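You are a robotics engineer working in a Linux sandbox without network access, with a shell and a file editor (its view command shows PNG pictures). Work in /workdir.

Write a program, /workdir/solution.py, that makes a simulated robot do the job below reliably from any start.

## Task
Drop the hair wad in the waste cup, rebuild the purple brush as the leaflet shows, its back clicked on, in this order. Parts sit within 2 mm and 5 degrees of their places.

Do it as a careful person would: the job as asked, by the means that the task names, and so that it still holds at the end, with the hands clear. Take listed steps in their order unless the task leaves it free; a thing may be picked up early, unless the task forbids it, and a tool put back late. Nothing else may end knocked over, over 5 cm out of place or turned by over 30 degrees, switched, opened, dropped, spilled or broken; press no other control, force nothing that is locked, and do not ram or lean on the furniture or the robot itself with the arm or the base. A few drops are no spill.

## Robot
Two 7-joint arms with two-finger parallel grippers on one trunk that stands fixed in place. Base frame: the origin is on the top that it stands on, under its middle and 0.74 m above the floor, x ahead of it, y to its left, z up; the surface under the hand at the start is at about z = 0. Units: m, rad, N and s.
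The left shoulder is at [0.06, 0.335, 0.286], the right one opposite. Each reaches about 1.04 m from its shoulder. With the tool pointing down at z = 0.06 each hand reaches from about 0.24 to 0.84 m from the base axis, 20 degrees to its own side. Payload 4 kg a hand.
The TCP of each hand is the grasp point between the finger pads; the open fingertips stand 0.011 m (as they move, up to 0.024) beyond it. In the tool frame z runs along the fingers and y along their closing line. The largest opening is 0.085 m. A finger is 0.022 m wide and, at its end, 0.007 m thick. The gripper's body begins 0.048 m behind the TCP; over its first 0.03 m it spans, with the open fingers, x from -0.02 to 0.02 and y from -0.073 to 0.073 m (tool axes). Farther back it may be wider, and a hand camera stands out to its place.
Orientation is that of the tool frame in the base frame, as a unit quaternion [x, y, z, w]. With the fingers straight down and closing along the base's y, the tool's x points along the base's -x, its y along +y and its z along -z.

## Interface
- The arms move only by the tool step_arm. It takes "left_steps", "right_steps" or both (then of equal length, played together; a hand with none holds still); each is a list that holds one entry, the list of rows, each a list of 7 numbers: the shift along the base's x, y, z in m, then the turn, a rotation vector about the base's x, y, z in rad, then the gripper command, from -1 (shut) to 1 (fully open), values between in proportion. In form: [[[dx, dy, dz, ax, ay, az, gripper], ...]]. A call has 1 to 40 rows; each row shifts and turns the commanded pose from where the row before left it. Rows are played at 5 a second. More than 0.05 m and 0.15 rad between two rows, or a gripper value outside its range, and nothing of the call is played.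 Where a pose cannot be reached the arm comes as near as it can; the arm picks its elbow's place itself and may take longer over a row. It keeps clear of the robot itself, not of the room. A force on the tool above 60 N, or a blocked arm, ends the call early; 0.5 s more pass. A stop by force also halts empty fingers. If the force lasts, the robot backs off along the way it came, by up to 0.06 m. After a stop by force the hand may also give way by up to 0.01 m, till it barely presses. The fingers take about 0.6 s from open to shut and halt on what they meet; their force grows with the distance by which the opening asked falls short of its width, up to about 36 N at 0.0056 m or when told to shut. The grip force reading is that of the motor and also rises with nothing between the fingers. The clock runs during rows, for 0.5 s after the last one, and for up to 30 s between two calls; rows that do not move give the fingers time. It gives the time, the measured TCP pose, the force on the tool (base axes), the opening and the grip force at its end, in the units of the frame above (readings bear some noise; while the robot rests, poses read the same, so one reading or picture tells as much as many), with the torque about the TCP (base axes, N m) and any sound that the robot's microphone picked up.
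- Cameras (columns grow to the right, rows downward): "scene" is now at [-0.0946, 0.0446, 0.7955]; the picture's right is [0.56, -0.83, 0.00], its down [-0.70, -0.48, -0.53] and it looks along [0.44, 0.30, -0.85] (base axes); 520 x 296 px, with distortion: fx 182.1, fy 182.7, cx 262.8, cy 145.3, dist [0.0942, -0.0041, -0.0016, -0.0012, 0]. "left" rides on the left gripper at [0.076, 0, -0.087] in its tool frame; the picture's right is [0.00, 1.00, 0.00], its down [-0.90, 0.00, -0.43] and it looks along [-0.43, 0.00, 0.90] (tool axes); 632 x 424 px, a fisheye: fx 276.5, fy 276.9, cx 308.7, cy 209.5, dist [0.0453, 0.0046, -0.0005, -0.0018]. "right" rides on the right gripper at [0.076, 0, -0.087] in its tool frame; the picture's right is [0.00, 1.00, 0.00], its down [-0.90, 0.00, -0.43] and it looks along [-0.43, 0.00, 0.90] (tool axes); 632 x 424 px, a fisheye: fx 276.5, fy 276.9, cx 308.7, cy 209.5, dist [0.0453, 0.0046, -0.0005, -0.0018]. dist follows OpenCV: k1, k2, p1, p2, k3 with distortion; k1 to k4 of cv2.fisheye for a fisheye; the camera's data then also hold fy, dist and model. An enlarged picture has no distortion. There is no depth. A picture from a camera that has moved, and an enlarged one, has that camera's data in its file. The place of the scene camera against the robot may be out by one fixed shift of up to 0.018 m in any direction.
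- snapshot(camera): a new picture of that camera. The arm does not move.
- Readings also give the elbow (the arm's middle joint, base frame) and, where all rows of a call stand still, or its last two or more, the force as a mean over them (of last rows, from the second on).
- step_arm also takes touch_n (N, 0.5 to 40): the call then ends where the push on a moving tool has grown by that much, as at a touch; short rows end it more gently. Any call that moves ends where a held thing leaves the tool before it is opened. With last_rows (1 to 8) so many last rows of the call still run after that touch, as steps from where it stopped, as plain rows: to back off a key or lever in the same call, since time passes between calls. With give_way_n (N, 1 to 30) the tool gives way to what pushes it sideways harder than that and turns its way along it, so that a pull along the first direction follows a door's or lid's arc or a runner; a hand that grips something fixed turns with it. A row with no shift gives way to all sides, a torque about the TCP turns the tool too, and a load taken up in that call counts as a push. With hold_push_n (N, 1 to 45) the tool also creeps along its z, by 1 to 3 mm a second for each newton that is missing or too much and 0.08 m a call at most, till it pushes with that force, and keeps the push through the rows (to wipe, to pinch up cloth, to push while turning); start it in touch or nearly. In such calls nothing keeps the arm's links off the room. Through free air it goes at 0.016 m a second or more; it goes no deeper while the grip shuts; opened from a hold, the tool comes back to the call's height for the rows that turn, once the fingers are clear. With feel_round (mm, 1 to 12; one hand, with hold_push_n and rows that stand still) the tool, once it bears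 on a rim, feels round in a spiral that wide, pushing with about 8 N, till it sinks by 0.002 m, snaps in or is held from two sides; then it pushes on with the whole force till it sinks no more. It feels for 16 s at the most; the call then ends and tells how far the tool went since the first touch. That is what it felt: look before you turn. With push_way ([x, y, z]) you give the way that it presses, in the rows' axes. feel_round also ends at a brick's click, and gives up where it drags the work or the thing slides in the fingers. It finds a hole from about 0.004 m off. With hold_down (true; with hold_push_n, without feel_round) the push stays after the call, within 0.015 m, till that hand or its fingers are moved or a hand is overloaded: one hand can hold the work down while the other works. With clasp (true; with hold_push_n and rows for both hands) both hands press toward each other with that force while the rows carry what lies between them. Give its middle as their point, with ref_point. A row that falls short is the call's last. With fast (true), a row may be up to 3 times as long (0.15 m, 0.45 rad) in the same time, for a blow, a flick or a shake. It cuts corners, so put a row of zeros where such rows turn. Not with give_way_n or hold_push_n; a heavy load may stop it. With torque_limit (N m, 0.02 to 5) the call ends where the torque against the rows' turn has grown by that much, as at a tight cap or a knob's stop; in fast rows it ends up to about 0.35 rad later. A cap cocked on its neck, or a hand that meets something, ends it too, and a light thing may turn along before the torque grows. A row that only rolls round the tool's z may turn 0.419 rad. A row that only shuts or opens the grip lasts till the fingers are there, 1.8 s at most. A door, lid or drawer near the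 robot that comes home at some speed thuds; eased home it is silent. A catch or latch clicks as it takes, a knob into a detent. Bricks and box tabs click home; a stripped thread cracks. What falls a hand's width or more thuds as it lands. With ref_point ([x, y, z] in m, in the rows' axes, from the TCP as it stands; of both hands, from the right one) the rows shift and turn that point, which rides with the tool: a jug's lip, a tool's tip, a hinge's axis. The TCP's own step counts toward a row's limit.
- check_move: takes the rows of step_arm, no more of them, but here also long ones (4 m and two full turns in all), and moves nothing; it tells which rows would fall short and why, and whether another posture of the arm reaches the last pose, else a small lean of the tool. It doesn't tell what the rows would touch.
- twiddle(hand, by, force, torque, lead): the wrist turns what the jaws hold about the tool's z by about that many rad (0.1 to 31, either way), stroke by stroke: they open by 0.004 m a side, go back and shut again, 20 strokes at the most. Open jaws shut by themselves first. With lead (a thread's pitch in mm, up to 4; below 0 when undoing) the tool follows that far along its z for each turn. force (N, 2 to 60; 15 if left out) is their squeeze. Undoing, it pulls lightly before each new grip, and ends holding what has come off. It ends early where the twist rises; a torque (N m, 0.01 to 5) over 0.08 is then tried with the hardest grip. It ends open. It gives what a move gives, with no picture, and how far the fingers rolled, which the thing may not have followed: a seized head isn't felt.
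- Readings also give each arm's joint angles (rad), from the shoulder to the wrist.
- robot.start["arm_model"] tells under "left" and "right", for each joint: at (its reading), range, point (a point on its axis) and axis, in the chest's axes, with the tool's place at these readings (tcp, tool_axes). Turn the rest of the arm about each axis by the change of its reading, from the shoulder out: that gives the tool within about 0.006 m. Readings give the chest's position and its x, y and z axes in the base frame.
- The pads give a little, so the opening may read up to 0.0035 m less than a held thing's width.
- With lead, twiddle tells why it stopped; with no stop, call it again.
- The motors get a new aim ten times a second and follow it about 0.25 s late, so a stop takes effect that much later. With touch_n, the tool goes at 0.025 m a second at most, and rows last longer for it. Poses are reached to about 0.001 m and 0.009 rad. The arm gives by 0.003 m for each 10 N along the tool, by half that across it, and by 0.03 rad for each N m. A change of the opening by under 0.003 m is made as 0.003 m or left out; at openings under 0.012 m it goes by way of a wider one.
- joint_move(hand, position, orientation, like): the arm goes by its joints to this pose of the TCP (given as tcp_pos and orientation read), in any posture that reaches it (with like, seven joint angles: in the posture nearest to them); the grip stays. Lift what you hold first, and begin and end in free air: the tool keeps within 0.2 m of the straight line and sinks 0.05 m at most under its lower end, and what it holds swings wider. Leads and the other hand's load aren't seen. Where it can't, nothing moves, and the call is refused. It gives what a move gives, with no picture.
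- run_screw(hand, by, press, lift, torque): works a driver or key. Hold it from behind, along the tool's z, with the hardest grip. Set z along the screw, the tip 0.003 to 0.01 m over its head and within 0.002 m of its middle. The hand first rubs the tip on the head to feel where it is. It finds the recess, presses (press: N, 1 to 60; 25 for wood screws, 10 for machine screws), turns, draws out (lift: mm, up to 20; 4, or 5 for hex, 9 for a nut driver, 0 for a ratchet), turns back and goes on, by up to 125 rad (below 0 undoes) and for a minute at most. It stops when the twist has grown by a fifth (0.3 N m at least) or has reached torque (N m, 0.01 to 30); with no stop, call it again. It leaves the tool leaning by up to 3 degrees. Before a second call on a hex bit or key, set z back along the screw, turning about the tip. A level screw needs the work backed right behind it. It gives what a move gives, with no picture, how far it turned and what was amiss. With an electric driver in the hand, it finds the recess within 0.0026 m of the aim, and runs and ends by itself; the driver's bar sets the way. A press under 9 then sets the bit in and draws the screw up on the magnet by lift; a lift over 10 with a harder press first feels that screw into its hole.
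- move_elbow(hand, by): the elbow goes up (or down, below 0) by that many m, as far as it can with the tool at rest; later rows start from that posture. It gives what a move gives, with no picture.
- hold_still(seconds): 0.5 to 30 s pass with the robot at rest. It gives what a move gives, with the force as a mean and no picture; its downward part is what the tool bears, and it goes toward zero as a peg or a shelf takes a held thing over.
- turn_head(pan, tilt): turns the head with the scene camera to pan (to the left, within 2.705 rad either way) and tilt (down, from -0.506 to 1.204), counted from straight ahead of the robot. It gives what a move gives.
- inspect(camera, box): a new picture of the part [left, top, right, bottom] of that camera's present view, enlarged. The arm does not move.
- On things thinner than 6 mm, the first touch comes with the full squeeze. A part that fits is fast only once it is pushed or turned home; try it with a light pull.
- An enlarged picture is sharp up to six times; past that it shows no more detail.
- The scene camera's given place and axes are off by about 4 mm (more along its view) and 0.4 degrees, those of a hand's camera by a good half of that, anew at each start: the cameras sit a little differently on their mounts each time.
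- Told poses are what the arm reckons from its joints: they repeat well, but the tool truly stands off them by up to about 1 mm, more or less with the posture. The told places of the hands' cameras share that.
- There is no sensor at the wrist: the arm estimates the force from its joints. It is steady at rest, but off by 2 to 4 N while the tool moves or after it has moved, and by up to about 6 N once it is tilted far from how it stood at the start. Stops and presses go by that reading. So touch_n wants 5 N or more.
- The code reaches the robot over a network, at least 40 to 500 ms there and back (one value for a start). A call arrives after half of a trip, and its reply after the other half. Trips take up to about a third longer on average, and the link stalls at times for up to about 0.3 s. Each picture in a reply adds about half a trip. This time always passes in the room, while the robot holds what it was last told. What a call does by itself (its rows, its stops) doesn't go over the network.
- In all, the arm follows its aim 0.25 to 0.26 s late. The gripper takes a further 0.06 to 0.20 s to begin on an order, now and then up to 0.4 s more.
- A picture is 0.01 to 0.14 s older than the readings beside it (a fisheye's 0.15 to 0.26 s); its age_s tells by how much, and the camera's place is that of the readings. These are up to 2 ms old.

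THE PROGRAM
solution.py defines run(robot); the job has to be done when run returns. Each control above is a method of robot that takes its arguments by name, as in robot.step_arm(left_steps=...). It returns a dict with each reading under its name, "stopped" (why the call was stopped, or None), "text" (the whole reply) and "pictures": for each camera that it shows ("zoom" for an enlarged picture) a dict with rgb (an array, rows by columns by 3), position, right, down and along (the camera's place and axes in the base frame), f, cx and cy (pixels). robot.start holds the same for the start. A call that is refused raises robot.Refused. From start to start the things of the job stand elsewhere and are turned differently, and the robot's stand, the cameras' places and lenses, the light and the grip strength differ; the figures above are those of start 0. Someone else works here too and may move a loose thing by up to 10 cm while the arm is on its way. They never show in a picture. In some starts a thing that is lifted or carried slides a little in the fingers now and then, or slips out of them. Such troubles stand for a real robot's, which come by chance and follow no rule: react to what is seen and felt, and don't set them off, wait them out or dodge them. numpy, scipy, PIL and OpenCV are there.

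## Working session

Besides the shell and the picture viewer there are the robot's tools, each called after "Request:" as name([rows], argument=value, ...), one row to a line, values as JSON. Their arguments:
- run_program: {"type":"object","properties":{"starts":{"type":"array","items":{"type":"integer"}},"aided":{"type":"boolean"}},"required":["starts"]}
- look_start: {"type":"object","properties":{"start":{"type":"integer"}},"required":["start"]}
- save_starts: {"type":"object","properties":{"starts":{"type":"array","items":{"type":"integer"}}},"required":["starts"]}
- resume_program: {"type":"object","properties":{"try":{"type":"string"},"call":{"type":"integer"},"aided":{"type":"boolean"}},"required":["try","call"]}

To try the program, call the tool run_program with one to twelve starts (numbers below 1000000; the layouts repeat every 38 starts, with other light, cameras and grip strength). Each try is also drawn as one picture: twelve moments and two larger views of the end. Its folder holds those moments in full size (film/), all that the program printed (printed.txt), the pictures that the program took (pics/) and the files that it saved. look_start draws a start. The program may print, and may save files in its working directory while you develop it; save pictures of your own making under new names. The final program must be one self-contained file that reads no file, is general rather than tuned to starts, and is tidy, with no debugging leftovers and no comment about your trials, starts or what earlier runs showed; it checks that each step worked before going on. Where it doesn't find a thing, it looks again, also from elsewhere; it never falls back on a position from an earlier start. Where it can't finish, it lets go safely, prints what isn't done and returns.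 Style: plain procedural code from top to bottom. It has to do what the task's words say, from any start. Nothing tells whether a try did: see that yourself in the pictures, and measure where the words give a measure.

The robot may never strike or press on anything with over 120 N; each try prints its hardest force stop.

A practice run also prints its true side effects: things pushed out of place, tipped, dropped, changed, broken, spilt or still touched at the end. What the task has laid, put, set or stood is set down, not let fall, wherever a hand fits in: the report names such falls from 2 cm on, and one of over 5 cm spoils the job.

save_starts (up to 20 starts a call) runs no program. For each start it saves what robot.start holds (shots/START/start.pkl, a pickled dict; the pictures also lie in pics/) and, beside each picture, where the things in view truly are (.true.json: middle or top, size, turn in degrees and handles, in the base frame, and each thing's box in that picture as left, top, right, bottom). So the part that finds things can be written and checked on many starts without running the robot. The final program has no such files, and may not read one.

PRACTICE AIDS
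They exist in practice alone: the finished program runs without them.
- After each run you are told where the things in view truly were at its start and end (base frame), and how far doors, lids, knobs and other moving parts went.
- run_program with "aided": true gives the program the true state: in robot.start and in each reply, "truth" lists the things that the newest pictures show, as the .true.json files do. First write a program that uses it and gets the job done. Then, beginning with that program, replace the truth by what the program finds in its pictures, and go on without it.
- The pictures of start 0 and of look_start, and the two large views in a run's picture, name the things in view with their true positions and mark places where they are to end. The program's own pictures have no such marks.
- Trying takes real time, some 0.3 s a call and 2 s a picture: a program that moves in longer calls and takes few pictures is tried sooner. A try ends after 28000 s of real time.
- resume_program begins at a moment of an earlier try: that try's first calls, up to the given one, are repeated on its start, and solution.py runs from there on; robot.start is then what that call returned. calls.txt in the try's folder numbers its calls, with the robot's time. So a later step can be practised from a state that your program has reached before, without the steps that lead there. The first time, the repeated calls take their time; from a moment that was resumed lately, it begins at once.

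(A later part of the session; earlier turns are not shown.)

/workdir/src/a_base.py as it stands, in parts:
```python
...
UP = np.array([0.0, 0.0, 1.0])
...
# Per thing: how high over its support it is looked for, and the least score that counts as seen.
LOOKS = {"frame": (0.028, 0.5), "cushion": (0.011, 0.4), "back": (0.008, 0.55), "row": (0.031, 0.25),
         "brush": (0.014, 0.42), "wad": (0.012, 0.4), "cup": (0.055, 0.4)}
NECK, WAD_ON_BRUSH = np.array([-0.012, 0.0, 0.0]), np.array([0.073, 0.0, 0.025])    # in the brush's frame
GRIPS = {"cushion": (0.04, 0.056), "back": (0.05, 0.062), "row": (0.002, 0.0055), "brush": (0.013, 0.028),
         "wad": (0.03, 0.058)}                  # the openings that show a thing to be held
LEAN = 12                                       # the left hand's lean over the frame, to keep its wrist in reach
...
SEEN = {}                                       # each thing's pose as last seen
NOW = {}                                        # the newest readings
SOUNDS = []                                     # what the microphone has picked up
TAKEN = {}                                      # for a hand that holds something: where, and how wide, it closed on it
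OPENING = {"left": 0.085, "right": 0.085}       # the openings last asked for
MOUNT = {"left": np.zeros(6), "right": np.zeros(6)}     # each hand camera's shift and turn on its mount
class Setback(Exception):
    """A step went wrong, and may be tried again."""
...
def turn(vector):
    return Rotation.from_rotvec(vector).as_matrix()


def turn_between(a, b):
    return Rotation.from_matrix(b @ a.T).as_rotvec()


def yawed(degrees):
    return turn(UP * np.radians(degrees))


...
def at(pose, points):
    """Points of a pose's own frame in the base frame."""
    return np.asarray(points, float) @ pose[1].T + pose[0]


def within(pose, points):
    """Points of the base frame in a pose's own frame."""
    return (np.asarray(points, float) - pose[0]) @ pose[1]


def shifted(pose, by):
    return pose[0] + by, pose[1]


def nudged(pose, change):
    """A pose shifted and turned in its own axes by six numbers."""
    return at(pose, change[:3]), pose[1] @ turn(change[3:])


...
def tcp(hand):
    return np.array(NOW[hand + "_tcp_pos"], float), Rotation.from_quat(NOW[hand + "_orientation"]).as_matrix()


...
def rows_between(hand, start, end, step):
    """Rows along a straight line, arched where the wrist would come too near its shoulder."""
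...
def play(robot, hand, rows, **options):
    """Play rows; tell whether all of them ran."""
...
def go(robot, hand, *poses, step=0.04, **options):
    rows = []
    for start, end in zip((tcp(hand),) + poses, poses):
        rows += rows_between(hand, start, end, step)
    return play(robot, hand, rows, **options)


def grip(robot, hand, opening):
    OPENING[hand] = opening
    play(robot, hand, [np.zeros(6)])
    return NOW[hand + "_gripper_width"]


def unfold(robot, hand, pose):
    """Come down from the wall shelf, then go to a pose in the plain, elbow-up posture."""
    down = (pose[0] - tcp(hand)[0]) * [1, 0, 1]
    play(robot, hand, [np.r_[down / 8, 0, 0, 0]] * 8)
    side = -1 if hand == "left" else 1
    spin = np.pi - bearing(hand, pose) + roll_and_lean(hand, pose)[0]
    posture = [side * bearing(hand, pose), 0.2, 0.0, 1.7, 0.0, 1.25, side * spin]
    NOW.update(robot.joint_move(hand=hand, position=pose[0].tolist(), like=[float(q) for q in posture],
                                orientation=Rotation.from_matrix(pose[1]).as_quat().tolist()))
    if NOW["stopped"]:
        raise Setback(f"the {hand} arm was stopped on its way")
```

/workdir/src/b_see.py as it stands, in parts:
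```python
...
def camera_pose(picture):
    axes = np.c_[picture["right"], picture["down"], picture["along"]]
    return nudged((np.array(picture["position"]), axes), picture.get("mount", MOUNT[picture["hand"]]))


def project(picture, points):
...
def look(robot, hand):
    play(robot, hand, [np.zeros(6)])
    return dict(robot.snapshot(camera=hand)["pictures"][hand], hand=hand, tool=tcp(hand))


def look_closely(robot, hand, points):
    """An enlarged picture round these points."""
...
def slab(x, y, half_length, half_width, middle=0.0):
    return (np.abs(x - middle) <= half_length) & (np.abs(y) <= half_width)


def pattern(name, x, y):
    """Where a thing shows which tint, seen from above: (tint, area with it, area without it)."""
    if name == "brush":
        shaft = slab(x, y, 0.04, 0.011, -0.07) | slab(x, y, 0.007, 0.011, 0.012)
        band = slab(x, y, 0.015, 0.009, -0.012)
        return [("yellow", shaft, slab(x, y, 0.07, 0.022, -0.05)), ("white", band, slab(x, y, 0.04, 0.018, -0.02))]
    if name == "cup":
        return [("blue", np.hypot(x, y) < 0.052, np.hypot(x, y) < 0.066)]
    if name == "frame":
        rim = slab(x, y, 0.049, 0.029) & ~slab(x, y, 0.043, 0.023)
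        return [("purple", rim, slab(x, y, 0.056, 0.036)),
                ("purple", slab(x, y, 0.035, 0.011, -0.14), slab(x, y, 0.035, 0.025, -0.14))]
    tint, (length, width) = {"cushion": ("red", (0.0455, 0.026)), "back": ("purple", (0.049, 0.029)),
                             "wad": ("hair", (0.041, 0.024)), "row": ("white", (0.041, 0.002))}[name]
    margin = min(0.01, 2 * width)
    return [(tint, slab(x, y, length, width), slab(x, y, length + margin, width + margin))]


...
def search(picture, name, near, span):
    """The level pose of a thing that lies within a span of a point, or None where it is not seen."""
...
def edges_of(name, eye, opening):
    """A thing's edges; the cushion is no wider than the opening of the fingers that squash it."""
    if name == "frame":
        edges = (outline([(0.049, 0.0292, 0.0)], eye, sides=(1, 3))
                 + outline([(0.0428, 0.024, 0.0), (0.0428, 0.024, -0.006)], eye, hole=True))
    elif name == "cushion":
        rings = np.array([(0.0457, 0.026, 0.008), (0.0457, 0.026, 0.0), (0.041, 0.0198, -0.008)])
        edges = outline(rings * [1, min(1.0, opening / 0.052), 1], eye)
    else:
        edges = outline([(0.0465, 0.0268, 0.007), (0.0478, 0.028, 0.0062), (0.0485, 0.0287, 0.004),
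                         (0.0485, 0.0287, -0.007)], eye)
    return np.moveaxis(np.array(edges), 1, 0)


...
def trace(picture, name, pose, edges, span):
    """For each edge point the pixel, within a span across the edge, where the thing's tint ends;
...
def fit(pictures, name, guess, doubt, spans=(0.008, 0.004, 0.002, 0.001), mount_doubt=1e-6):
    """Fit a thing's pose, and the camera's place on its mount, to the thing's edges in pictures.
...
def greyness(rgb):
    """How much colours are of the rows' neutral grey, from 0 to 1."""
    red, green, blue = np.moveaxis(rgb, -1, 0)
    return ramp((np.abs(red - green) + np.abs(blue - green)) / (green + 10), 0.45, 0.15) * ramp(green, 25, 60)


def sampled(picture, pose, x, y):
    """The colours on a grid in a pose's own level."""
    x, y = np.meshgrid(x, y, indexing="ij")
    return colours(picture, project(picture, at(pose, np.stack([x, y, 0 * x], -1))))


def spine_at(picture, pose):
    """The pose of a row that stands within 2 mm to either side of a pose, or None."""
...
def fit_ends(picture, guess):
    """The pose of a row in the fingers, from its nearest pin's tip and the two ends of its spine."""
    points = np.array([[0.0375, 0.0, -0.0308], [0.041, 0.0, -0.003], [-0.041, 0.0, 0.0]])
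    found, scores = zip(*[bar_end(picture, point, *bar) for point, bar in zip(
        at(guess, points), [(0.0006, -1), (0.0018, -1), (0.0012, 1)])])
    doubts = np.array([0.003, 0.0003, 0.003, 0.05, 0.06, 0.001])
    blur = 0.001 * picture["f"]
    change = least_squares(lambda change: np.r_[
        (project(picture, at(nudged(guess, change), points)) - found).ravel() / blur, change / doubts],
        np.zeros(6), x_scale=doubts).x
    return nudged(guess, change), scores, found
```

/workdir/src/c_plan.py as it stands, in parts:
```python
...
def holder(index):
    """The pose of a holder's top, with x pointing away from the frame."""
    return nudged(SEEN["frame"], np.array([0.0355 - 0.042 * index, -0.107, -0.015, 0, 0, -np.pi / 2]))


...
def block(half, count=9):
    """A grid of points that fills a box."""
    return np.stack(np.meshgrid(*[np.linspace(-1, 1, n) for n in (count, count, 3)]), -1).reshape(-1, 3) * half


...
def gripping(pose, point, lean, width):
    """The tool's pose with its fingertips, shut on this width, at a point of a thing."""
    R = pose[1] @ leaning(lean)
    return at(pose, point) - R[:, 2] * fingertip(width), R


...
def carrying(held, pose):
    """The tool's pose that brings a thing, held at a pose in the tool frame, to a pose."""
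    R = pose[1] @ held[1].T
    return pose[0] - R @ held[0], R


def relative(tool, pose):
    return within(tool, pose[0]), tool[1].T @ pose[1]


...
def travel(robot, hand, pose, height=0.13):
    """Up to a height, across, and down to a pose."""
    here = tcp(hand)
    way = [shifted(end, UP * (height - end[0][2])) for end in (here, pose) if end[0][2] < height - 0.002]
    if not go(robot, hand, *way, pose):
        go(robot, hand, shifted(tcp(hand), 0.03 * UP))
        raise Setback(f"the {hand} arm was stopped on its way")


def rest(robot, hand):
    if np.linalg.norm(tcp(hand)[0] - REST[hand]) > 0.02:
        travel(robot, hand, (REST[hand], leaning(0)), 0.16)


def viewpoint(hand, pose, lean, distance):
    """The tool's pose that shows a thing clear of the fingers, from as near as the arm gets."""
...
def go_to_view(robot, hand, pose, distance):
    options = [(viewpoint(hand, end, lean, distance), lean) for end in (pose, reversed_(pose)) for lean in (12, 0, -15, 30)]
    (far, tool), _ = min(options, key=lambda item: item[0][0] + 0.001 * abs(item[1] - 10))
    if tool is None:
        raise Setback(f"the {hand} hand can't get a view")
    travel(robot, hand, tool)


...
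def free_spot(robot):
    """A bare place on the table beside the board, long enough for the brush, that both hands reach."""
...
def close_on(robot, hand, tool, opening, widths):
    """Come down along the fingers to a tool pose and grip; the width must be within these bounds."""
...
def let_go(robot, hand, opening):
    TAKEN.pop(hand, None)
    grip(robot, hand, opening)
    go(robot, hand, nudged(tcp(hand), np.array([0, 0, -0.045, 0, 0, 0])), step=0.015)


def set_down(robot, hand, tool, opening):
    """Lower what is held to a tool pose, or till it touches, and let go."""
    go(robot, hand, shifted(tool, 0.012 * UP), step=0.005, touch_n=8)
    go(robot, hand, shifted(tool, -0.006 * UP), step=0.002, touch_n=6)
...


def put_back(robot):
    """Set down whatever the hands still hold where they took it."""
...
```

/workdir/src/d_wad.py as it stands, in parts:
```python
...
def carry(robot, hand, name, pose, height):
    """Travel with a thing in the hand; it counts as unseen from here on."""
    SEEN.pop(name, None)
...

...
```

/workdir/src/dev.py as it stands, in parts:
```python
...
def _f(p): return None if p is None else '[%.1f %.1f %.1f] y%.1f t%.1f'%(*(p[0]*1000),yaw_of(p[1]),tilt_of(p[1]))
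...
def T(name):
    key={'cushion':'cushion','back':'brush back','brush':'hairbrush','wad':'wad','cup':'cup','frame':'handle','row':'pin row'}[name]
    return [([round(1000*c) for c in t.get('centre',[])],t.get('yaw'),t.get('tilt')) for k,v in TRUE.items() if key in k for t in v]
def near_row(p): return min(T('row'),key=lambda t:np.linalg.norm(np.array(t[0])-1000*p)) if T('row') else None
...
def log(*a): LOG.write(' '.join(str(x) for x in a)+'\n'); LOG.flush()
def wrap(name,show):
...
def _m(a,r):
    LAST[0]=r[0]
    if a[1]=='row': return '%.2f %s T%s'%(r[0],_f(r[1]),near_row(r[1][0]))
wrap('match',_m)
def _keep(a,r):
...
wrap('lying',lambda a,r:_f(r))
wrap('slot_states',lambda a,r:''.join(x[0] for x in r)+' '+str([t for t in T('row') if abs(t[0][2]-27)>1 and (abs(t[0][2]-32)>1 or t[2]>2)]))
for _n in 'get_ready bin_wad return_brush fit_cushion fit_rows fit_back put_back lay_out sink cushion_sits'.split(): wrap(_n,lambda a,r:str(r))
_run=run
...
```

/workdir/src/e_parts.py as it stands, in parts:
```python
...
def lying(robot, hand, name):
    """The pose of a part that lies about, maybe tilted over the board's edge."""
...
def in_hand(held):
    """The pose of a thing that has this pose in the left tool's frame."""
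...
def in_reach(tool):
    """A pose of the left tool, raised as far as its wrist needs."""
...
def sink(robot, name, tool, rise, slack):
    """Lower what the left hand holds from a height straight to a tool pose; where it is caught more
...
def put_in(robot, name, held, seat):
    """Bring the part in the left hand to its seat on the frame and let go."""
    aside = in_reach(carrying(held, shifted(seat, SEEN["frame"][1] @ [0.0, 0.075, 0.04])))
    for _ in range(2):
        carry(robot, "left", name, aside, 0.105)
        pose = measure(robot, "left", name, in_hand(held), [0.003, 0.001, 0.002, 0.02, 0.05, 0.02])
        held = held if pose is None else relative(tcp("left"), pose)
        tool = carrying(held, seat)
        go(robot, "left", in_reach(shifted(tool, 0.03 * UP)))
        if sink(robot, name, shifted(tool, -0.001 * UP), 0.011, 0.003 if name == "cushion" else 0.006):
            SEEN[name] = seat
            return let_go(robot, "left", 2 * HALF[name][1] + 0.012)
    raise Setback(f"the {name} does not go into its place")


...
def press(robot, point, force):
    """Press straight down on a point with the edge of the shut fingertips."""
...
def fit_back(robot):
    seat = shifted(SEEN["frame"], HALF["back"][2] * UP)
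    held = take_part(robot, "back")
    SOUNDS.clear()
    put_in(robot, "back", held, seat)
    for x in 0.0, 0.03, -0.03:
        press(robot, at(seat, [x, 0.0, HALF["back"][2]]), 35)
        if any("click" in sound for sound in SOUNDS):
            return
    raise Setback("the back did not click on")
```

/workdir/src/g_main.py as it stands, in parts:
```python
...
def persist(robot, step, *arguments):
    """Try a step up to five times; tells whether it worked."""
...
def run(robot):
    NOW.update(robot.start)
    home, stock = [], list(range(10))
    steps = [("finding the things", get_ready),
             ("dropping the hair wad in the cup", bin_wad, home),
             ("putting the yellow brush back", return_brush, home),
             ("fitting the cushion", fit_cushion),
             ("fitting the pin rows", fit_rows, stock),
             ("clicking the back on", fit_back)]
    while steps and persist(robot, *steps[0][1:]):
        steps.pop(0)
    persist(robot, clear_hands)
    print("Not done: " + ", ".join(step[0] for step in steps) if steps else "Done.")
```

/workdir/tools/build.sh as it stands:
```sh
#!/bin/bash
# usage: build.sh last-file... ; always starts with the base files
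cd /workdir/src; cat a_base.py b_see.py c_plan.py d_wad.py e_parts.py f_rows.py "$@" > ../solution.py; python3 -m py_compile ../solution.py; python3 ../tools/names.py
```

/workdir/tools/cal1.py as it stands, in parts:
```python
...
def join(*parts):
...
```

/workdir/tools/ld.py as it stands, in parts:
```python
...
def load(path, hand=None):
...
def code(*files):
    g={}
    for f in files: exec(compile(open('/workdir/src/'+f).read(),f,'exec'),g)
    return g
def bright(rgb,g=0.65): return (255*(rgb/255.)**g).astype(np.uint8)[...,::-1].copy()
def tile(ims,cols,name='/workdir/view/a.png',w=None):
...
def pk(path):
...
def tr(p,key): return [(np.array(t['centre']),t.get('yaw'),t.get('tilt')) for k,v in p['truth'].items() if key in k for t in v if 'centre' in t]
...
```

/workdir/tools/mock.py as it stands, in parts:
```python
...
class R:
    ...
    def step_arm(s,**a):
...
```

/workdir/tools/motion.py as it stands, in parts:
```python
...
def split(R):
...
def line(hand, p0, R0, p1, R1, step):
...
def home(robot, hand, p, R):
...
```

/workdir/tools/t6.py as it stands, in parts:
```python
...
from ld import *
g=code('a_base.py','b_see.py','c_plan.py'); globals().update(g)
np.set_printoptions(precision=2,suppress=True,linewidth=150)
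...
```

View /workdir/view/a.png

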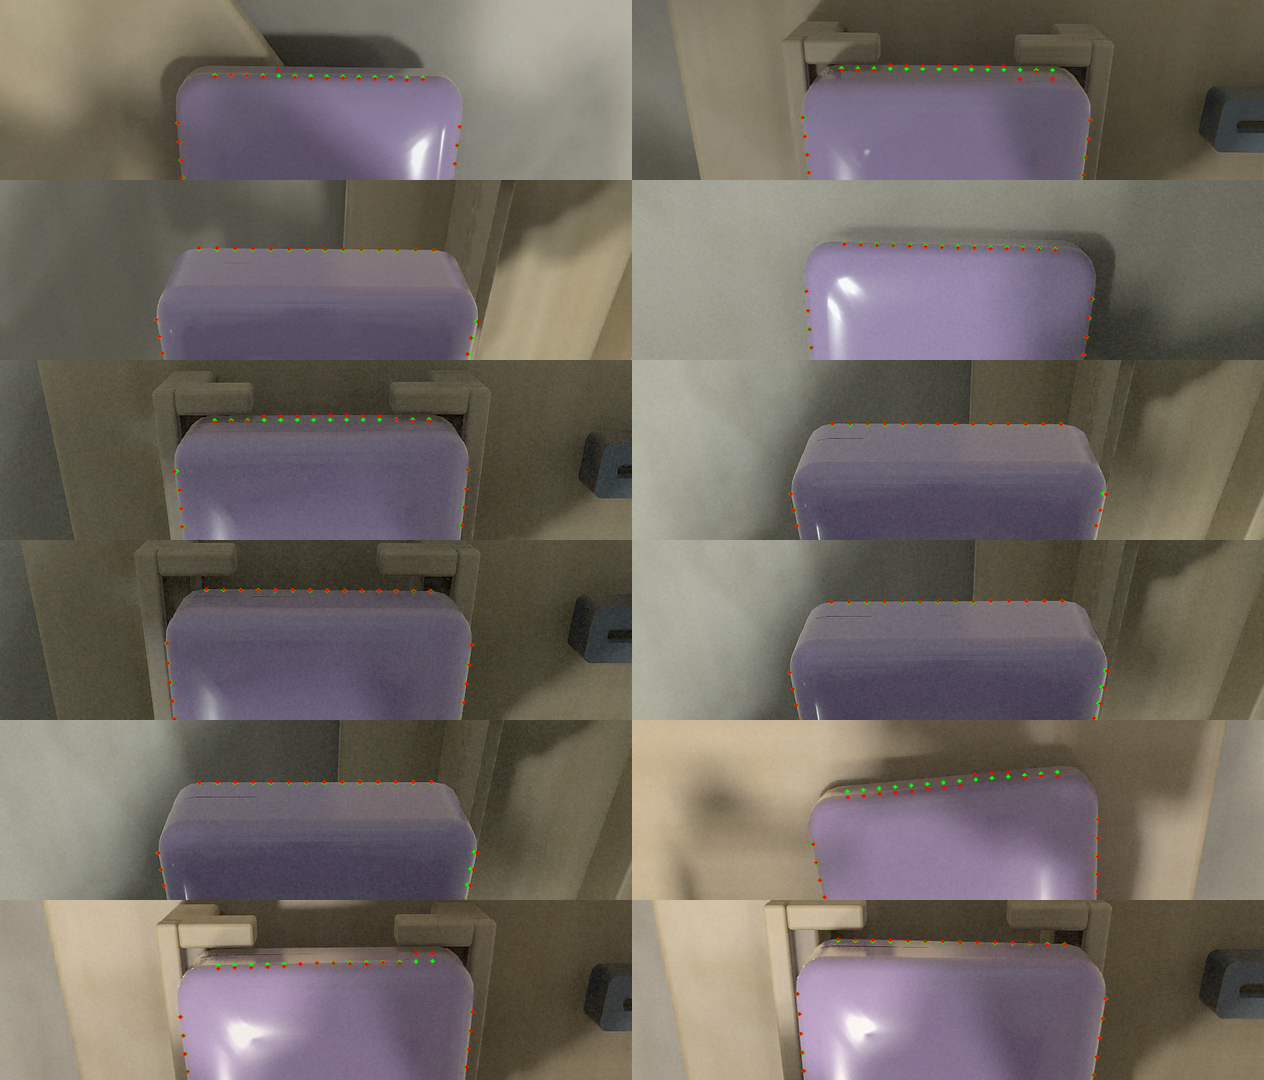

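```bash
cd /workdir; for s in 8 10 16 25; do grep -A14 "fit back.*share 1.00" runs/022_start$s/log.txt | cut -c1-150 | grep -v "search\|lying" | head -12; echo; done; cat > tools/t7.py <<'E'
import sys; sys.path.insert(0,'tools')
from ld import *
g=code('a_base.py','b_see.py','c_plan.py'); globals().update(g)
ims=[]
for s,n in (8,376),(10,384),(16,406),(25,387):
        p=pk('runs/022_start%d/p%03d.pkl'%(s,n)); MOUNT[p['hand']]=p['mount']
        c,y,t=tr(p,'brush back')[0]
        pose=(c,yawed(90))
        r,_,share=fit([p],'back',pose,[0.003, 0.001, 0.002, 0.02, 0.05, 0.02],(0.004,0.002,0.001))
        eye=within(r,camera_pose(p)[0])
        e=edges_of('back',eye,0.085)
        f,nrm,clear=trace(p,'back',r,e,0.002)
        res=np.sum((f-project(p,at(r,e[0])))*nrm,1)*np.linalg.norm(eye)/p['f']*1000
        print(n,'eye',np.round(eye*1000),'d',np.round(within(pose,r[0])*1000,1),np.round(np.degrees(turn_between(pose[1],r[1])@pose[1]),1),'res',[ (round(float(np.median(x)),2)) for x in np.split(res,[14,38,52])],'%.2f'%share)
        im=bright(p['rgb'])
        for q in project(p,at(r,e[0])): cv2.circle(im,tuple(int(v*16) for v in q),24,(0,255,0),-1,cv2.LINE_AA,4)
        for q in f: cv2.circle(im,tuple(int(v*16) for v in q),20,(0,0,255),-1,cv2.LINE_AA,4)
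        ims.append(im[100:540,100:540])
tile(ims[:12],4)
E
python3 tools/t7.py
```

```text
#367 t553 fit back [190.7 108.0 18.0] y12.6 t2.1 share 1.00 guess [190.0 108.0 20.0] y12.0 t0.0 T[([192, 109, 19], -167.0, 0)]
#371 t560 close_on left [193.2 108.8 37.2] y12.7 t170.1 w0.058
   moved #376 purple brush back [0.192, 0.109, 0.019] [0.169, 0.47, 0.087] -90.0 2
#376 t567 fit back [169.6 470.5 87.0] y89.5 t0.8 share 0.80 guess [169.4 468.9 86.7] y90.0 t0.2 T[([169, 470, 87], -90.0, 2)]
  #380 stop stopped in row 6 (left hand): the force on the tool changed  [0.2451, 0.4706, 0.0662] 0.058 0.2497
#380 t574 sink True
  #385 heard snap
  #385 stop stopped in row 28 (left hand): the force on the tool changed [0.2458, 0.4634, 0.0791] 0.0 0.2497
  #389 stop stopped in row 29 (left hand): the force on the tool changed [0.2458, 0.4935, 0.0783] 0.0 0.2497
  #393 stop stopped in row 27 (left hand): the force on the tool changed [0.2458, 0.4339, 0.0797] 0.0 0.2497
#394 SETBACK in fit_back the back did not click on
#394 t605 put_back None

#375 t554 fit back [254.4 100.8 18.2] y140.2 t2.6 share 1.00 guess [255.4 100.4 20.0] y140.0 t0.0 T[([255, 100, 19], 140.0, 0)]
#379 t560 close_on left [256.7 99.0 39.8] y-39.8 t170.9 w0.058
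   moved #384 purple brush back [0.255, 0.1, 0.019] [0.22, 0.471, 0.084] -90.0 2
#384 t567 fit back [221.1 472.8 85.3] y89.3 t0.8 share 0.70 guess [220.2 469.7 86.1] y89.9 t0.1 T[([220, 471, 84], -90.0, 2)]
  #388 stop stopped in row 5 (left hand): the force on the tool changed  [0.295, 0.4717, 0.0713] 0.058 0.2503
  #390 stop stopped in row 5 (left hand): the force on the tool changed  [0.2947, 0.4713, 0.0714] 0.058 0.2503
  #393 stop stopped in row 5 (left hand): the force on the tool changed  [0.2939, 0.4715, 0.0715] 0.058 0.2503
  #396 stop stopped in row 5 (left hand): the force on the tool changed  [0.2955, 0.4715, 0.0716] 0.058 0.2503
  #399 stop stopped in row 6 (left hand): the force on the tool changed  [0.2944, 0.4718, 0.0692] 0.058 0.2503
#399 t587 sink True
  #404 heard snap
  #404 stop stopped in row 28 (left hand): the force on the tool changed [0.2965, 0.4648, 0.079] 0.0 0.2503

#380 t577 fit back [180.8 69.5 7.0] y61.5 t10.4 share 1.00 guess [181.2 70.8 8.0] y61.0 t0.0 T[([184, 74, 15], -118.0, 8)]
#384 t584 close_on right [179.1 68.2 25.2] y61.7 t169.6 w0.0588
#392 t600 lay_out None
   moved #395 purple brush back [0.184, 0.074, 0.015] [0.425, -0.023, 0.007] -91.0 0
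#397 t607 fit back [424.1 -24.9 5.8] y88.7 t1.6 share 1.00 guess [424.3 -24.6 8.0] y90.0 t0.0 T[([425, -23, 7], -91.0, 0)]
#401 t615 close_on left [424.2 -20.5 25.8] y88.7 t169.7 w0.0579
   moved #406 purple brush back [0.425, -0.023, 0.007] [0.17, 0.471, 0.086] -90.0 2
#406 t622 fit back [170.7 472.2 86.3] y89.9 t0.3 share 0.79 guess [170.3 469.0 86.0] y90.1 t0.1 T[([170, 471, 86], -90.0, 2)]
  #413 stop stopped in row 4 (left hand): the force on the tool changed  [0.2454, 0.4717, 0.0706] 0.0579 0.25
  #415 stop stopped in row 6 (left hand): the force on the tool changed  [0.2452, 0.472, 0.0663] 0.0579 0.25
#415 t635 sink True
  #420 heard snap

#378 t574 fit back [199.8 125.2 18.1] y4.3 t2.2 share 1.00 guess [199.4 125.8 20.0] y4.0 t0.0 T[([201, 126, 19], -175.0, 0)]
#382 t580 close_on left [203.5 125.0 37.7] y4.4 t170.3 w0.058
   moved #387 purple brush back [0.201, 0.126, 0.019] [0.17, 0.472, 0.087] -90.0 2
#387 t588 fit back [169.3 473.1 87.8] y89.8 t0.8 share 0.75 guess [168.9 470.4 87.0] y90.1 t0.2 T[([170, 472, 87], -90.0, 2)]
  #391 stop stopped in row 6 (left hand): the force on the tool changed  [0.2448, 0.4718, 0.0667] 0.058 0.25
#391 t595 sink True
  #396 heard snap
  #396 stop stopped in row 28 (left hand): the force on the tool changed [0.2452, 0.4645, 0.0789] 0.0 0.25
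  #400 stop stopped in row 29 (left hand): the force on the tool changed [0.2455, 0.4947, 0.0781] 0.0 0.25
  #404 stop stopped in row 27 (left hand): the force on the tool changed [0.2451, 0.4348, 0.0792] 0.0 0.25
#405 SETBACK in fit_back the back did not click on
#405 t626 put_back None

376 eye [93.  1. 92.] d [ 0.5 -0.6 -0. ] [ 0.1  0.8 -0.4] res [0.02, -0.05, 0.01, 0.05] 0.83
384 eye [92.  2. 98.] d [ 1.2 -0.8  0.3] [ 0.1  1.6 -0.4] res [0.02, -0.1, 0.02, 0.05] 0.84
406 eye [96.  2. 88.] d [ 1.3 -0.7  0.5] [ 0.2  0.1 -0.2] res [0.01, -0.07, 0.02, 0.12] 0.80
387 eye [93.  3. 85.] d [1.5 0.5 1.3] [-0.   0.3 -0.4] res [0.02, 0.03, 0.02, -0.11] 0.84
```

View /workdir/view/a.png

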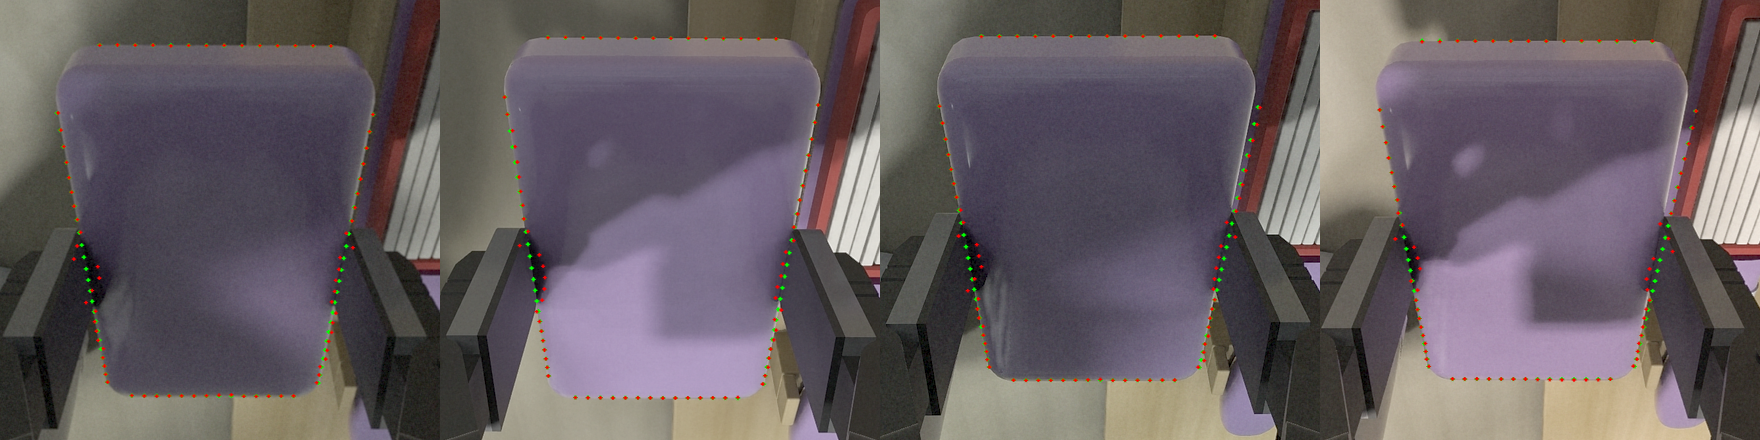

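```bash
cd /workdir; cp -r src src_ctx3; python3 - <<'E'
import re
def sub(f,a,b,n=1):
    s=open('src/'+f).read(); assert s.count(a)>=1,(f,a); open('src/'+f,'w').write(s.replace(a,b))
sub('a_base.py','''"back": (0.008, 0.55), "row": (0.031, 0.25),
         "brush"''','''"back": (0.008, 0.55),
         "brush"''')
sub('b_see.py','''"wad": ("hair", (0.041, 0.024)), "row": ("white", (0.041, 0.002))}[name]
    margin = min(0.01, 2 * width)
    return [(tint, slab(x, y, length, width), slab(x, y, length + margin, width + margin))]''','''"wad": ("hair", (0.041, 0.024))}[name]
    return [(tint, slab(x, y, length, width), slab(x, y, length + 0.01, width + 0.01))]''')
sub('b_see.py','return nudged(guess, change), scores, found','return nudged(guess, change), np.array(scores)')
sub('b_see.py','(0.0485, 0.0287, -0.007)]','(0.049, 0.0287, -0.007)]')
sub('c_plan.py','for lean in (12, 0, -15, 30)]','for lean in (0, 15, -15, 30)]')
sub('c_plan.py','0.001 * abs(item[1] - 10))','0.0015 * abs(item[1]))')
sub('c_plan.py','''        if name == "cushion":
            SEEN["back"] = search(picture, "back", before[0], 0.13) or SEEN["back"]
''','''        if name == "cushion" and "back" in SEEN:
            SEEN["back"] = search(picture, "back", before[0], 0.13) or SEEN["back"]
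''')
sub('c_plan.py','''        go(robot, hand, shifted(tcp(hand), 0.03 * UP))
        raise Setback(f"the {hand} arm was stopped on its way")''','''        why = NOW["stopped"]
        go(robot, hand, shifted(tcp(hand), 0.03 * UP))
        raise Setback(why)''')
sub('a_base.py','''        raise Setback(f"the {hand} arm was stopped on its way")''','''        raise Setback(NOW["stopped"])''')
sub('e_parts.py','[0.0, 0.075, 0.04]','[0.0, 0.088, 0.04]')
sub('e_parts.py','''        if any("click" in sound for sound in SOUNDS):
            return
    raise Setback("the back did not click on")''','''        if any("snap" in sound or "click" in sound for sound in SOUNDS):
            return
    if np.linalg.norm(lying(robot, "left", "back")[0] - seat[0]) > 0.002:
        raise Setback("the back did not click on")''')
E
cat > src/f_rows.py <<'E'
# ---------------------------------------------------------------- the pin rows

def slot(index):
    """The pose of the top of a row that sits in a slot; the first slot is the nearest to the robot."""
    return shifted(SEEN["cushion"], SEEN["cushion"][1] @ [0.0, 0.0043 * (4.5 - index), 0.008])


def slot_cover(robot):
    """For each slot how much of its length shows grey. Seen from the side, a row that stands too high
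    shows its pins there, and so covers it only in part."""
    travel(robot, "left", in_reach(gripping(SEEN["frame"], [-0.02, 0.07, 0.05], LEAN, 0.0)), 0.0)
    picture = look_closely(robot, "left", at(SEEN["frame"], block((0.06, 0.04, 0.008))))
    grey = greyness(sampled(picture, slot(0), np.linspace(-0.037, 0.037, 149), -0.0043 * np.arange(10)))
    return np.mean(grey > 0.5, axis=0)


def take_row(robot, index):
    """Take the row out of a holder; gives its pose in the tool frame, or None where the holder is empty."""
    grip(robot, "left", 0.02)
    expected = shifted(holder(index), 0.018 * UP)
    travel(robot, "left", in_reach(gripping(expected, [0.02, 0.0, 0.03], LEAN, 0.004)), 0.09)
    row = spine_at(look(robot, "left"), expected)
    if row is None:
        return None
    tool = gripping(row, [0.0, 0.0, -0.005], LEAN, 0.004)
    close_on(robot, "left", tool, 0.02, GRIPS["row"])
    reached = within(row, tcp("left")[0] + row[0] - tool[0]) * [1, 0, 1]
    go(robot, "left", shifted(tool, 0.025 * UP), step=0.01)
    return relative(shifted(tool, row[1] @ reached), row)


def measure_row(robot, held):
    """The pose of the held row in the tool frame, as the camera shows it."""
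    picture = look_closely(robot, "left", at(in_hand(held), [[0.05, 0.0, -0.031], [-0.055, 0.0, 0.0]]))
    pose, scores = fit_ends(picture, in_hand(held))
    return relative(tcp("left"), pose) if np.all(scores > [0.4, 0.15, 0.25]) else held


def put_row(robot, held, seat):
    """Thread the held row's pins into a slot and let it slide home."""
    for _ in range(2):
        carry(robot, "left", "row", carrying(held, shifted(seat, seat[1] @ [0.0, -0.0018, 0.04])), 0.105)
        held = measure_row(robot, held)
        if sink(robot, "row", shifted(carrying(held, seat), 0.01 * UP), 0.021, 0.005):
            return let_go(robot, "left", 0.012)
    raise Setback("a pin row does not go into its slot")


def fit_row(robot, index):
    """Bring the row of a holder into its slot."""
    held = take_row(robot, index)
    if held is not None:
        put_row(robot, held, slot(index))
    if slot_cover(robot)[index] < 0.8:
        press(robot, slot(index)[0], 12)
        if slot_cover(robot)[index] < 0.8:
            raise Setback("a pin row does not sit in its slot")


E
python3 - <<'E'
def sub(f,a,b,n=1):
    s=open('/workdir/src/'+f).read(); assert s.count(a)>=1,(f,a); open('/workdir/src/'+f,'w').write(s.replace(a,b))
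sub('g_main.py','home, stock = [], list(range(10))','home = []')
sub('g_main.py','''("fitting the pin rows", fit_rows, stock),''','''*[(f"fitting pin row {index + 1}", fit_row, index) for index in range(10)],''')
sub('dev.py','''    if a[1]=='row': return '%.2f %s T%s'%(r[0],_f(r[1]),near_row(r[1][0]))
''','')
sub('dev.py','''wrap('slot_states',lambda a,r:''.join(x[0] for x in r)+' '+str(''','''wrap('spine_at',lambda a,r:'%s T%s'%(_f(r),near_row(a[1][0])))
wrap('slot_cover',lambda a,r:' '.join('%.0f'%(100*x) for x in r)+' '+str(''')
sub('dev.py','fit_rows','fit_row')
E
cat tools/names.py; cat src/x5.py; tools/build.sh g_main.py dev.py; python3 -c "import mujoco" 2>&1 | tail -1; nproc; free -g | head -2
```

```text
import builtins,symtable
src=open('/workdir/solution.py').read(); top=symtable.symtable(src,'s','exec'); g={s.get_name() for s in top.get_symbols() if s.is_assigned() or s.is_imported() or s.is_namespace()}|set(dir(builtins))|{'SPY'}
def walk(t):
    for s in t.get_symbols():
        if s.is_global() and s.get_name() not in g: print('undefined',t.get_name(),s.get_name())
    for c in t.get_children(): walk(c)
walk(top)
def run(robot):
    NOW.update(robot.start)
    unfold(robot,'right',(REST['right'],leaning(0)))
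    unfold(robot,'left',(np.array([0.335,0.47,0.30]),leaning(0)))
    survey(robot,['frame','brush','cup','cushion','back'])
    calibrate(robot)
    home=[]
    persist(robot,bin_wad,home,tries=3)
    persist(robot,return_brush,home[0],tries=3)
    persist(robot,fit_cushion,tries=3)
    for i in range(10):
        try: fit_row(robot,i)
        except Setback as e: log('ROW',i,e); keep('lost%d'%i,look(robot,'left')); log(T('row'))
    persist(robot,fit_back,tries=2)
    grip(robot,'left',.085); rest(robot,'left')
2
               total        used        free      shared  buff/cache   available
Mem:               3           0           3           0           0           3
```

```bash
cd /workdir; python3 -c "import mujoco; print(mujoco.__version__)"; python3 tools/mock.py 2>&1 | tail -3
```

```text
3.10.0
get_ready: the views of the frame don't agree
get_ready: the views of the frame don't agree
Not done: finding the things, dropping the hair wad in the cup, putting the yellow brush back, fitting the cushion, fitting pin row 1, fitting pin row 2, fitting pin row 3, fitting pin row 4, fitting pin row 5, fitting pin row 6, fitting pin row 7, fitting pin row 8, fitting pin row 9, fitting pin row 10, clicking the back on
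```

```bash
cd /workdir; cat > tools/toy.py <<'E'
# my own toy model, built from measured sizes (frame coordinates, true heights)
import mujoco, numpy as np
from scipy.spatial.transform import Rotation as Ro
def box(p,h,rgba='0.75 0.6 0.4 1',q=''): return '<geom type="box" pos="%f %f %f" size="%f %f %f" rgba="%s" %s/>'%(*p,*h,rgba,q)
def world(k,extra=''):
    s=['<geom type="plane" size="1 1 .1" rgba=".6 .55 .45 1"/>',box((-.0445,-.055,.006),(.35,.12,.006))]
    for i in range(10):
        x=.0355-.042*i
        for sg in(-1,1):
            s.append(box((x+sg*.0035,-.107,.0185),(.002,.0425,.0065),'.35 .4 .45 1')); s.append(box((x,-.107+sg*.0408,.0185),(.0015,.0017,.0065),'.35 .4 .45 1'))
        if i>k: s.append(box((x,-.107,.0415),(.0019,.041,.0015),'.9 .9 .9 1')); s.append(box((x,-.107,.026),(.00075,.0377,.014),'.9 .9 .9 1'))
    s+=[box((0,0,.022),(.055,.034,.01)),box((0,0,.036),(.049,.029,.004),'.7 .55 .8 1'),box((0,0,.044),(.0455,.026,.004),'.6 .1 .1 1'),box((-.13,0,.026),(.012,.019,.014))]
    s.append('<geom type="capsule" fromto="-.05 0 .04 -.17 0 .04" size=".011" rgba=".7 .55 .8 1"/>')
    row='<body name="row"><freejoint/><geom type="box" pos="0 0 -.0015" size=".041 .0019 .0015" rgba="1 1 1 1"/><geom type="box" pos="0 0 -.017" size=".03775 .00075 .014" density="640" rgba=".8 .8 .9 1"/></body>'
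    return mujoco.MjModel.from_xml_string('<mujoco><option timestep="0.0005" cone="elliptic" impratio="5" integrator="implicitfast"/><default><geom friction="0.6" solref="0.003 1" solimp=".95 .99 .0005"/></default><worldbody>%s%s%s</worldbody></mujoco>'%(''.join(s),row,extra))
def drop(m,k,t,rng,top=.087):
    d=mujoco.MjData(m); a=np.array([.0355-.042*k,-.107,top]); b=np.array([0,.0043*(4.5-k),top])
    n=max(np.linalg.norm(b-a)/.04,11.2)/5
    d.qpos[:3]=a+t*(b-a); d.qpos[3:7]=np.roll(Ro.from_euler('z',-90+90*t,degrees=True).as_quat(),1)
    f=rng.uniform(.3,1)
    d.qvel[:3]=f*(b-a)/n; d.qvel[3:6]=[rng.normal()*.5,rng.normal()*.5,f*np.pi/2/n]
    mujoco.mj_step(m,d,2400)
    return d
def pose(d): return d.qpos[:3].copy(),Ro.from_quat(np.roll(d.qpos[3:7],-1)).as_matrix()
if __name__=='__main__':
    import pickle
    rng=np.random.default_rng(0); out=[]
    for k in range(10):
        m=world(k)
        for j in range(40):
            t=rng.uniform(0,1); out.append((k,t,pose(drop(m,k,t,rng))))
    pickle.dump(out,open('/workdir/view/drops.pkl','wb'))
E
time python3 tools/toy.py; cat > tools/t8.py <<'E'
import pickle,numpy as np,cv2
D=pickle.load(open('/workdir/view/drops.pkl','rb'))
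S=2400; im=np.full((800,1500,3),255,np.uint8)
P=lambda p:(int(1100+S*p[0]),int(280-S*p[1]))
def rect(c,h,col): cv2.rectangle(im,P((c[0]-h[0],c[1]-h[1])),P((c[0]+h[0],c[1]+h[1])),col,2)
rect((-.0445,-.055),(.35,.12),(0,120,200)); rect((0,0),(.055,.034),(0,0,200)); rect((-.115,0),(.066,.011),(200,0,200))
for i in range(10): rect((.0355-.042*i,-.107),(.0055,.0425),(120,60,0))
A=[]
for n,(k,t,(p,R)) in enumerate(D):
    rho=np.degrees(np.arccos(abs(R[2,1]))); pitch=np.degrees(np.arcsin(abs(R[2,0]))); tilt=np.degrees(np.arccos(R[2,2])); c=p+R@[0,0,-.0155]
    A.append((k,t,rho,pitch,tilt,c[2]))
    if n%4==0:
        q=[P(p+R@v) for v in ([-.041,0,0],[.041,0,0],[.038,0,-.031],[-.038,0,-.031])]
        col=(0,160,0) if rho<8 else (0,160,255) if rho<40 else (0,0,255)
        cv2.polylines(im,[np.array(q)],True,col,1,cv2.LINE_AA); cv2.line(im,q[0],q[1],col,2,cv2.LINE_AA)
A=np.array(A); cv2.imwrite('/workdir/view/a.png',im)
print('plane tilt',np.histogram(A[:,2],[0,5,10,20,30,40,50,60,75,90])[0])
print('pitch',np.histogram(A[:,3],[0,5,10,20,30,40,50,60,90])[0])
print('tilt',np.histogram(A[:,4],[0,20,45,60,80,100,120,135,160,180])[0])
print('z',np.histogram(A[:,5]*1000,[0,10,16,20,25,30,40,50,90])[0])
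E
python3 tools/t8.py
```

```text
plane tilt [130  12  42  61  41  35  21  18  40]
pitch [329  27  36   6   1   0   0   1]
tilt [ 41  46  34  62 168  22  12  13   0]
z [  4  20   5 141 112  29  42  47]
real	0m7.795s
user	0m7.923s
sys	0m0.041s
/workdir/tools/t8.py:10: RuntimeWarning: invalid value encountered in arccos
  rho=np.degrees(np.arccos(abs(R[2,1]))); pitch=np.degrees(np.arcsin(abs(R[2,0]))); tilt=np.degrees(np.arccos(R[2,2])); c=p+R@[0,0,-.0155]
```

View /workdir/view/a.png

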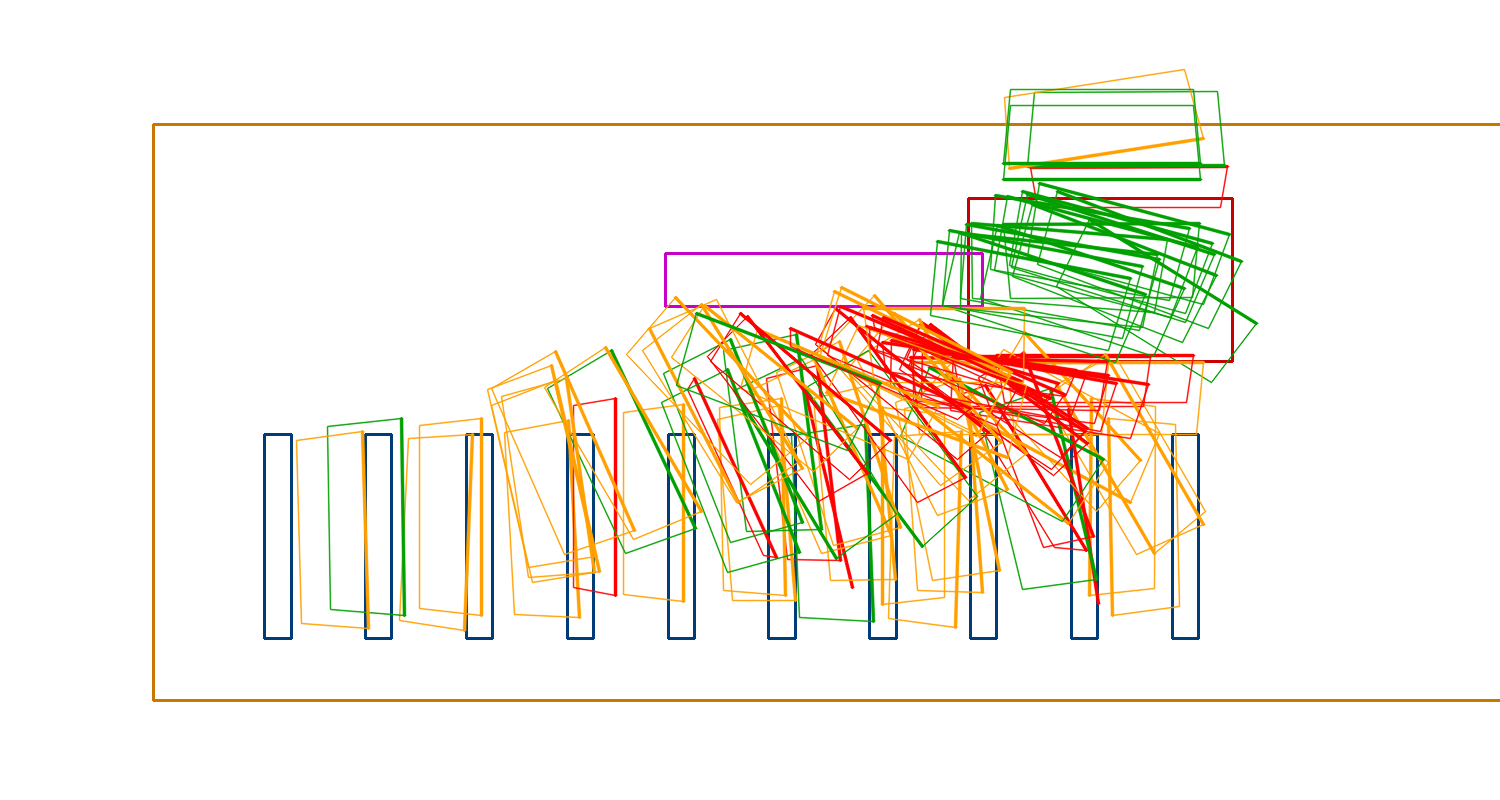

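```bash
cd /workdir
cat > src/xdrop.py <<'E'
def drop_on_way(robot, pose, t, height=0.105, hand='left', opening=0.02):
    here=tcp(hand); way=[shifted(end, UP*(height-end[0][2])) for end in (here,pose) if end[0][2]<height-0.002]+[pose]
    rows=[]
    for a,b in zip([here]+way,way): rows+=rows_between(hand,a,b,0.04)
    n=int(t*len(rows)); rows=(rows+[np.zeros(6)]*3)[:n+3]
    robot.step_arm(**{hand+'_steps':[[[float(v) for v in r]+[-1.0 if i<n else 2*opening/0.085-1] for i,r in enumerate(rows)]]})
    OPENING[hand]=opening; play(robot,hand,[np.zeros(6)]); TAKEN.pop(hand,None)
def views(robot,hand,near):
    grip(robot,hand,0.085)
    for yaw in (-120,0,120) if hand=='left' else (150,40,-80):
        tool=viewpoint(hand,(near,yawed(yaw)),15,0.2)[1]
        if tool is None: log('no view',yaw); continue
        travel(robot,hand,tool); look_closely(robot,hand,near+block((0.07,0.07,0.0)))
    log('#%d t0 VIEWS'%SPY.n,hand,np.round(near,4).tolist(),[t for t in T('row') if t[2]>2 or abs(t[0][2]-27)>1 and abs(t[0][2]-32)>1])
E
cat > src/x8.py <<'E'
def run(robot):
    NOW.update(robot.start)
    rng=np.random.default_rng(int(1e4*abs(NOW['left_tcp_pos'][0]+NOW['right_tcp_pos'][1])))
    persist(robot,get_ready); persist(robot,fit_cushion)
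    spot=free_spot(robot)
    held=take_row(robot,9)
    there=carrying(held,(spot+0.03*UP,turn([np.radians(rng.choice([-30,30])),0,0])))
    carry(robot,'left','row',shifted(there,0.03*UP),0.11); set_down(robot,'left',there,0.04)
    rest(robot,'left'); views(robot,'right',spot)
    row=(spot+0.11*UP,turn([-np.pi/4,0,0]))
    left=gripping(row,[0,0,-0.005],LEAN,0.004)
    for lean in (0,-20,-35):
        right=gripping((at(row,[0,0,-0.0155]),row[1]@turn([np.pi/2,0,0])),[-0.034,0,-0.001],lean,0.031)
        rest(robot,'left'); travel(robot,'right',right); grip(robot,'right',0.031); grip(robot,'left',0.02)
        travel(robot,'left',nudged(left,np.array([0,0,-0.09,0,0,0])),0.0)
        r=robot.check_move(left_steps=[[[float(v) for v in q]+[-0.53] for q in rows_between('left',tcp('left'),left,0.01)]])
        log('CHECK',lean,_f(tcp('right')),{k:v for k,v in r.items() if k not in('pictures','truth')})
        if 'short' not in r['text'] or lean==-35:
            go(robot,'left',left,step=0.005,touch_n=7); look(robot,'left'); look(robot,'right'); log('at',np.round(within(left,tcp('left')[0])*1000,1))
            go(robot,'left',nudged(left,np.array([0,0,-0.09,0,0,0])))
    grip(robot,'right',0.085); rest(robot,'right')
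    first=rng.integers(0,3); filled=0; last=first+6
    for k in range(last+1):
        try:
            held=take_row(robot,k)
            if held is None: log('no row',k); continue
            if (k-first)%3==0:
                seat=slot(filled)
                drop_on_way(robot,carrying(held, shifted(seat, seat[1] @ [0.0, -0.0018, 0.04])),rng.uniform(0.65,1) if k==last else rng.uniform(0.05,0.45))
                views(robot,'left',np.r_[tcp('left')[0][:2],0.03])
            else:
                put_row(robot,held,slot(filled)); filled+=1; slot_cover(robot)
        except Setback as e: log('ROW',k,e); put_back(robot)
E
cat src/g_main.py | sed '/^def run/,$d' > src/xmain.py; tools/build.sh xmain.py xdrop.py x8.py dev.py
```

```text
(no output)
```

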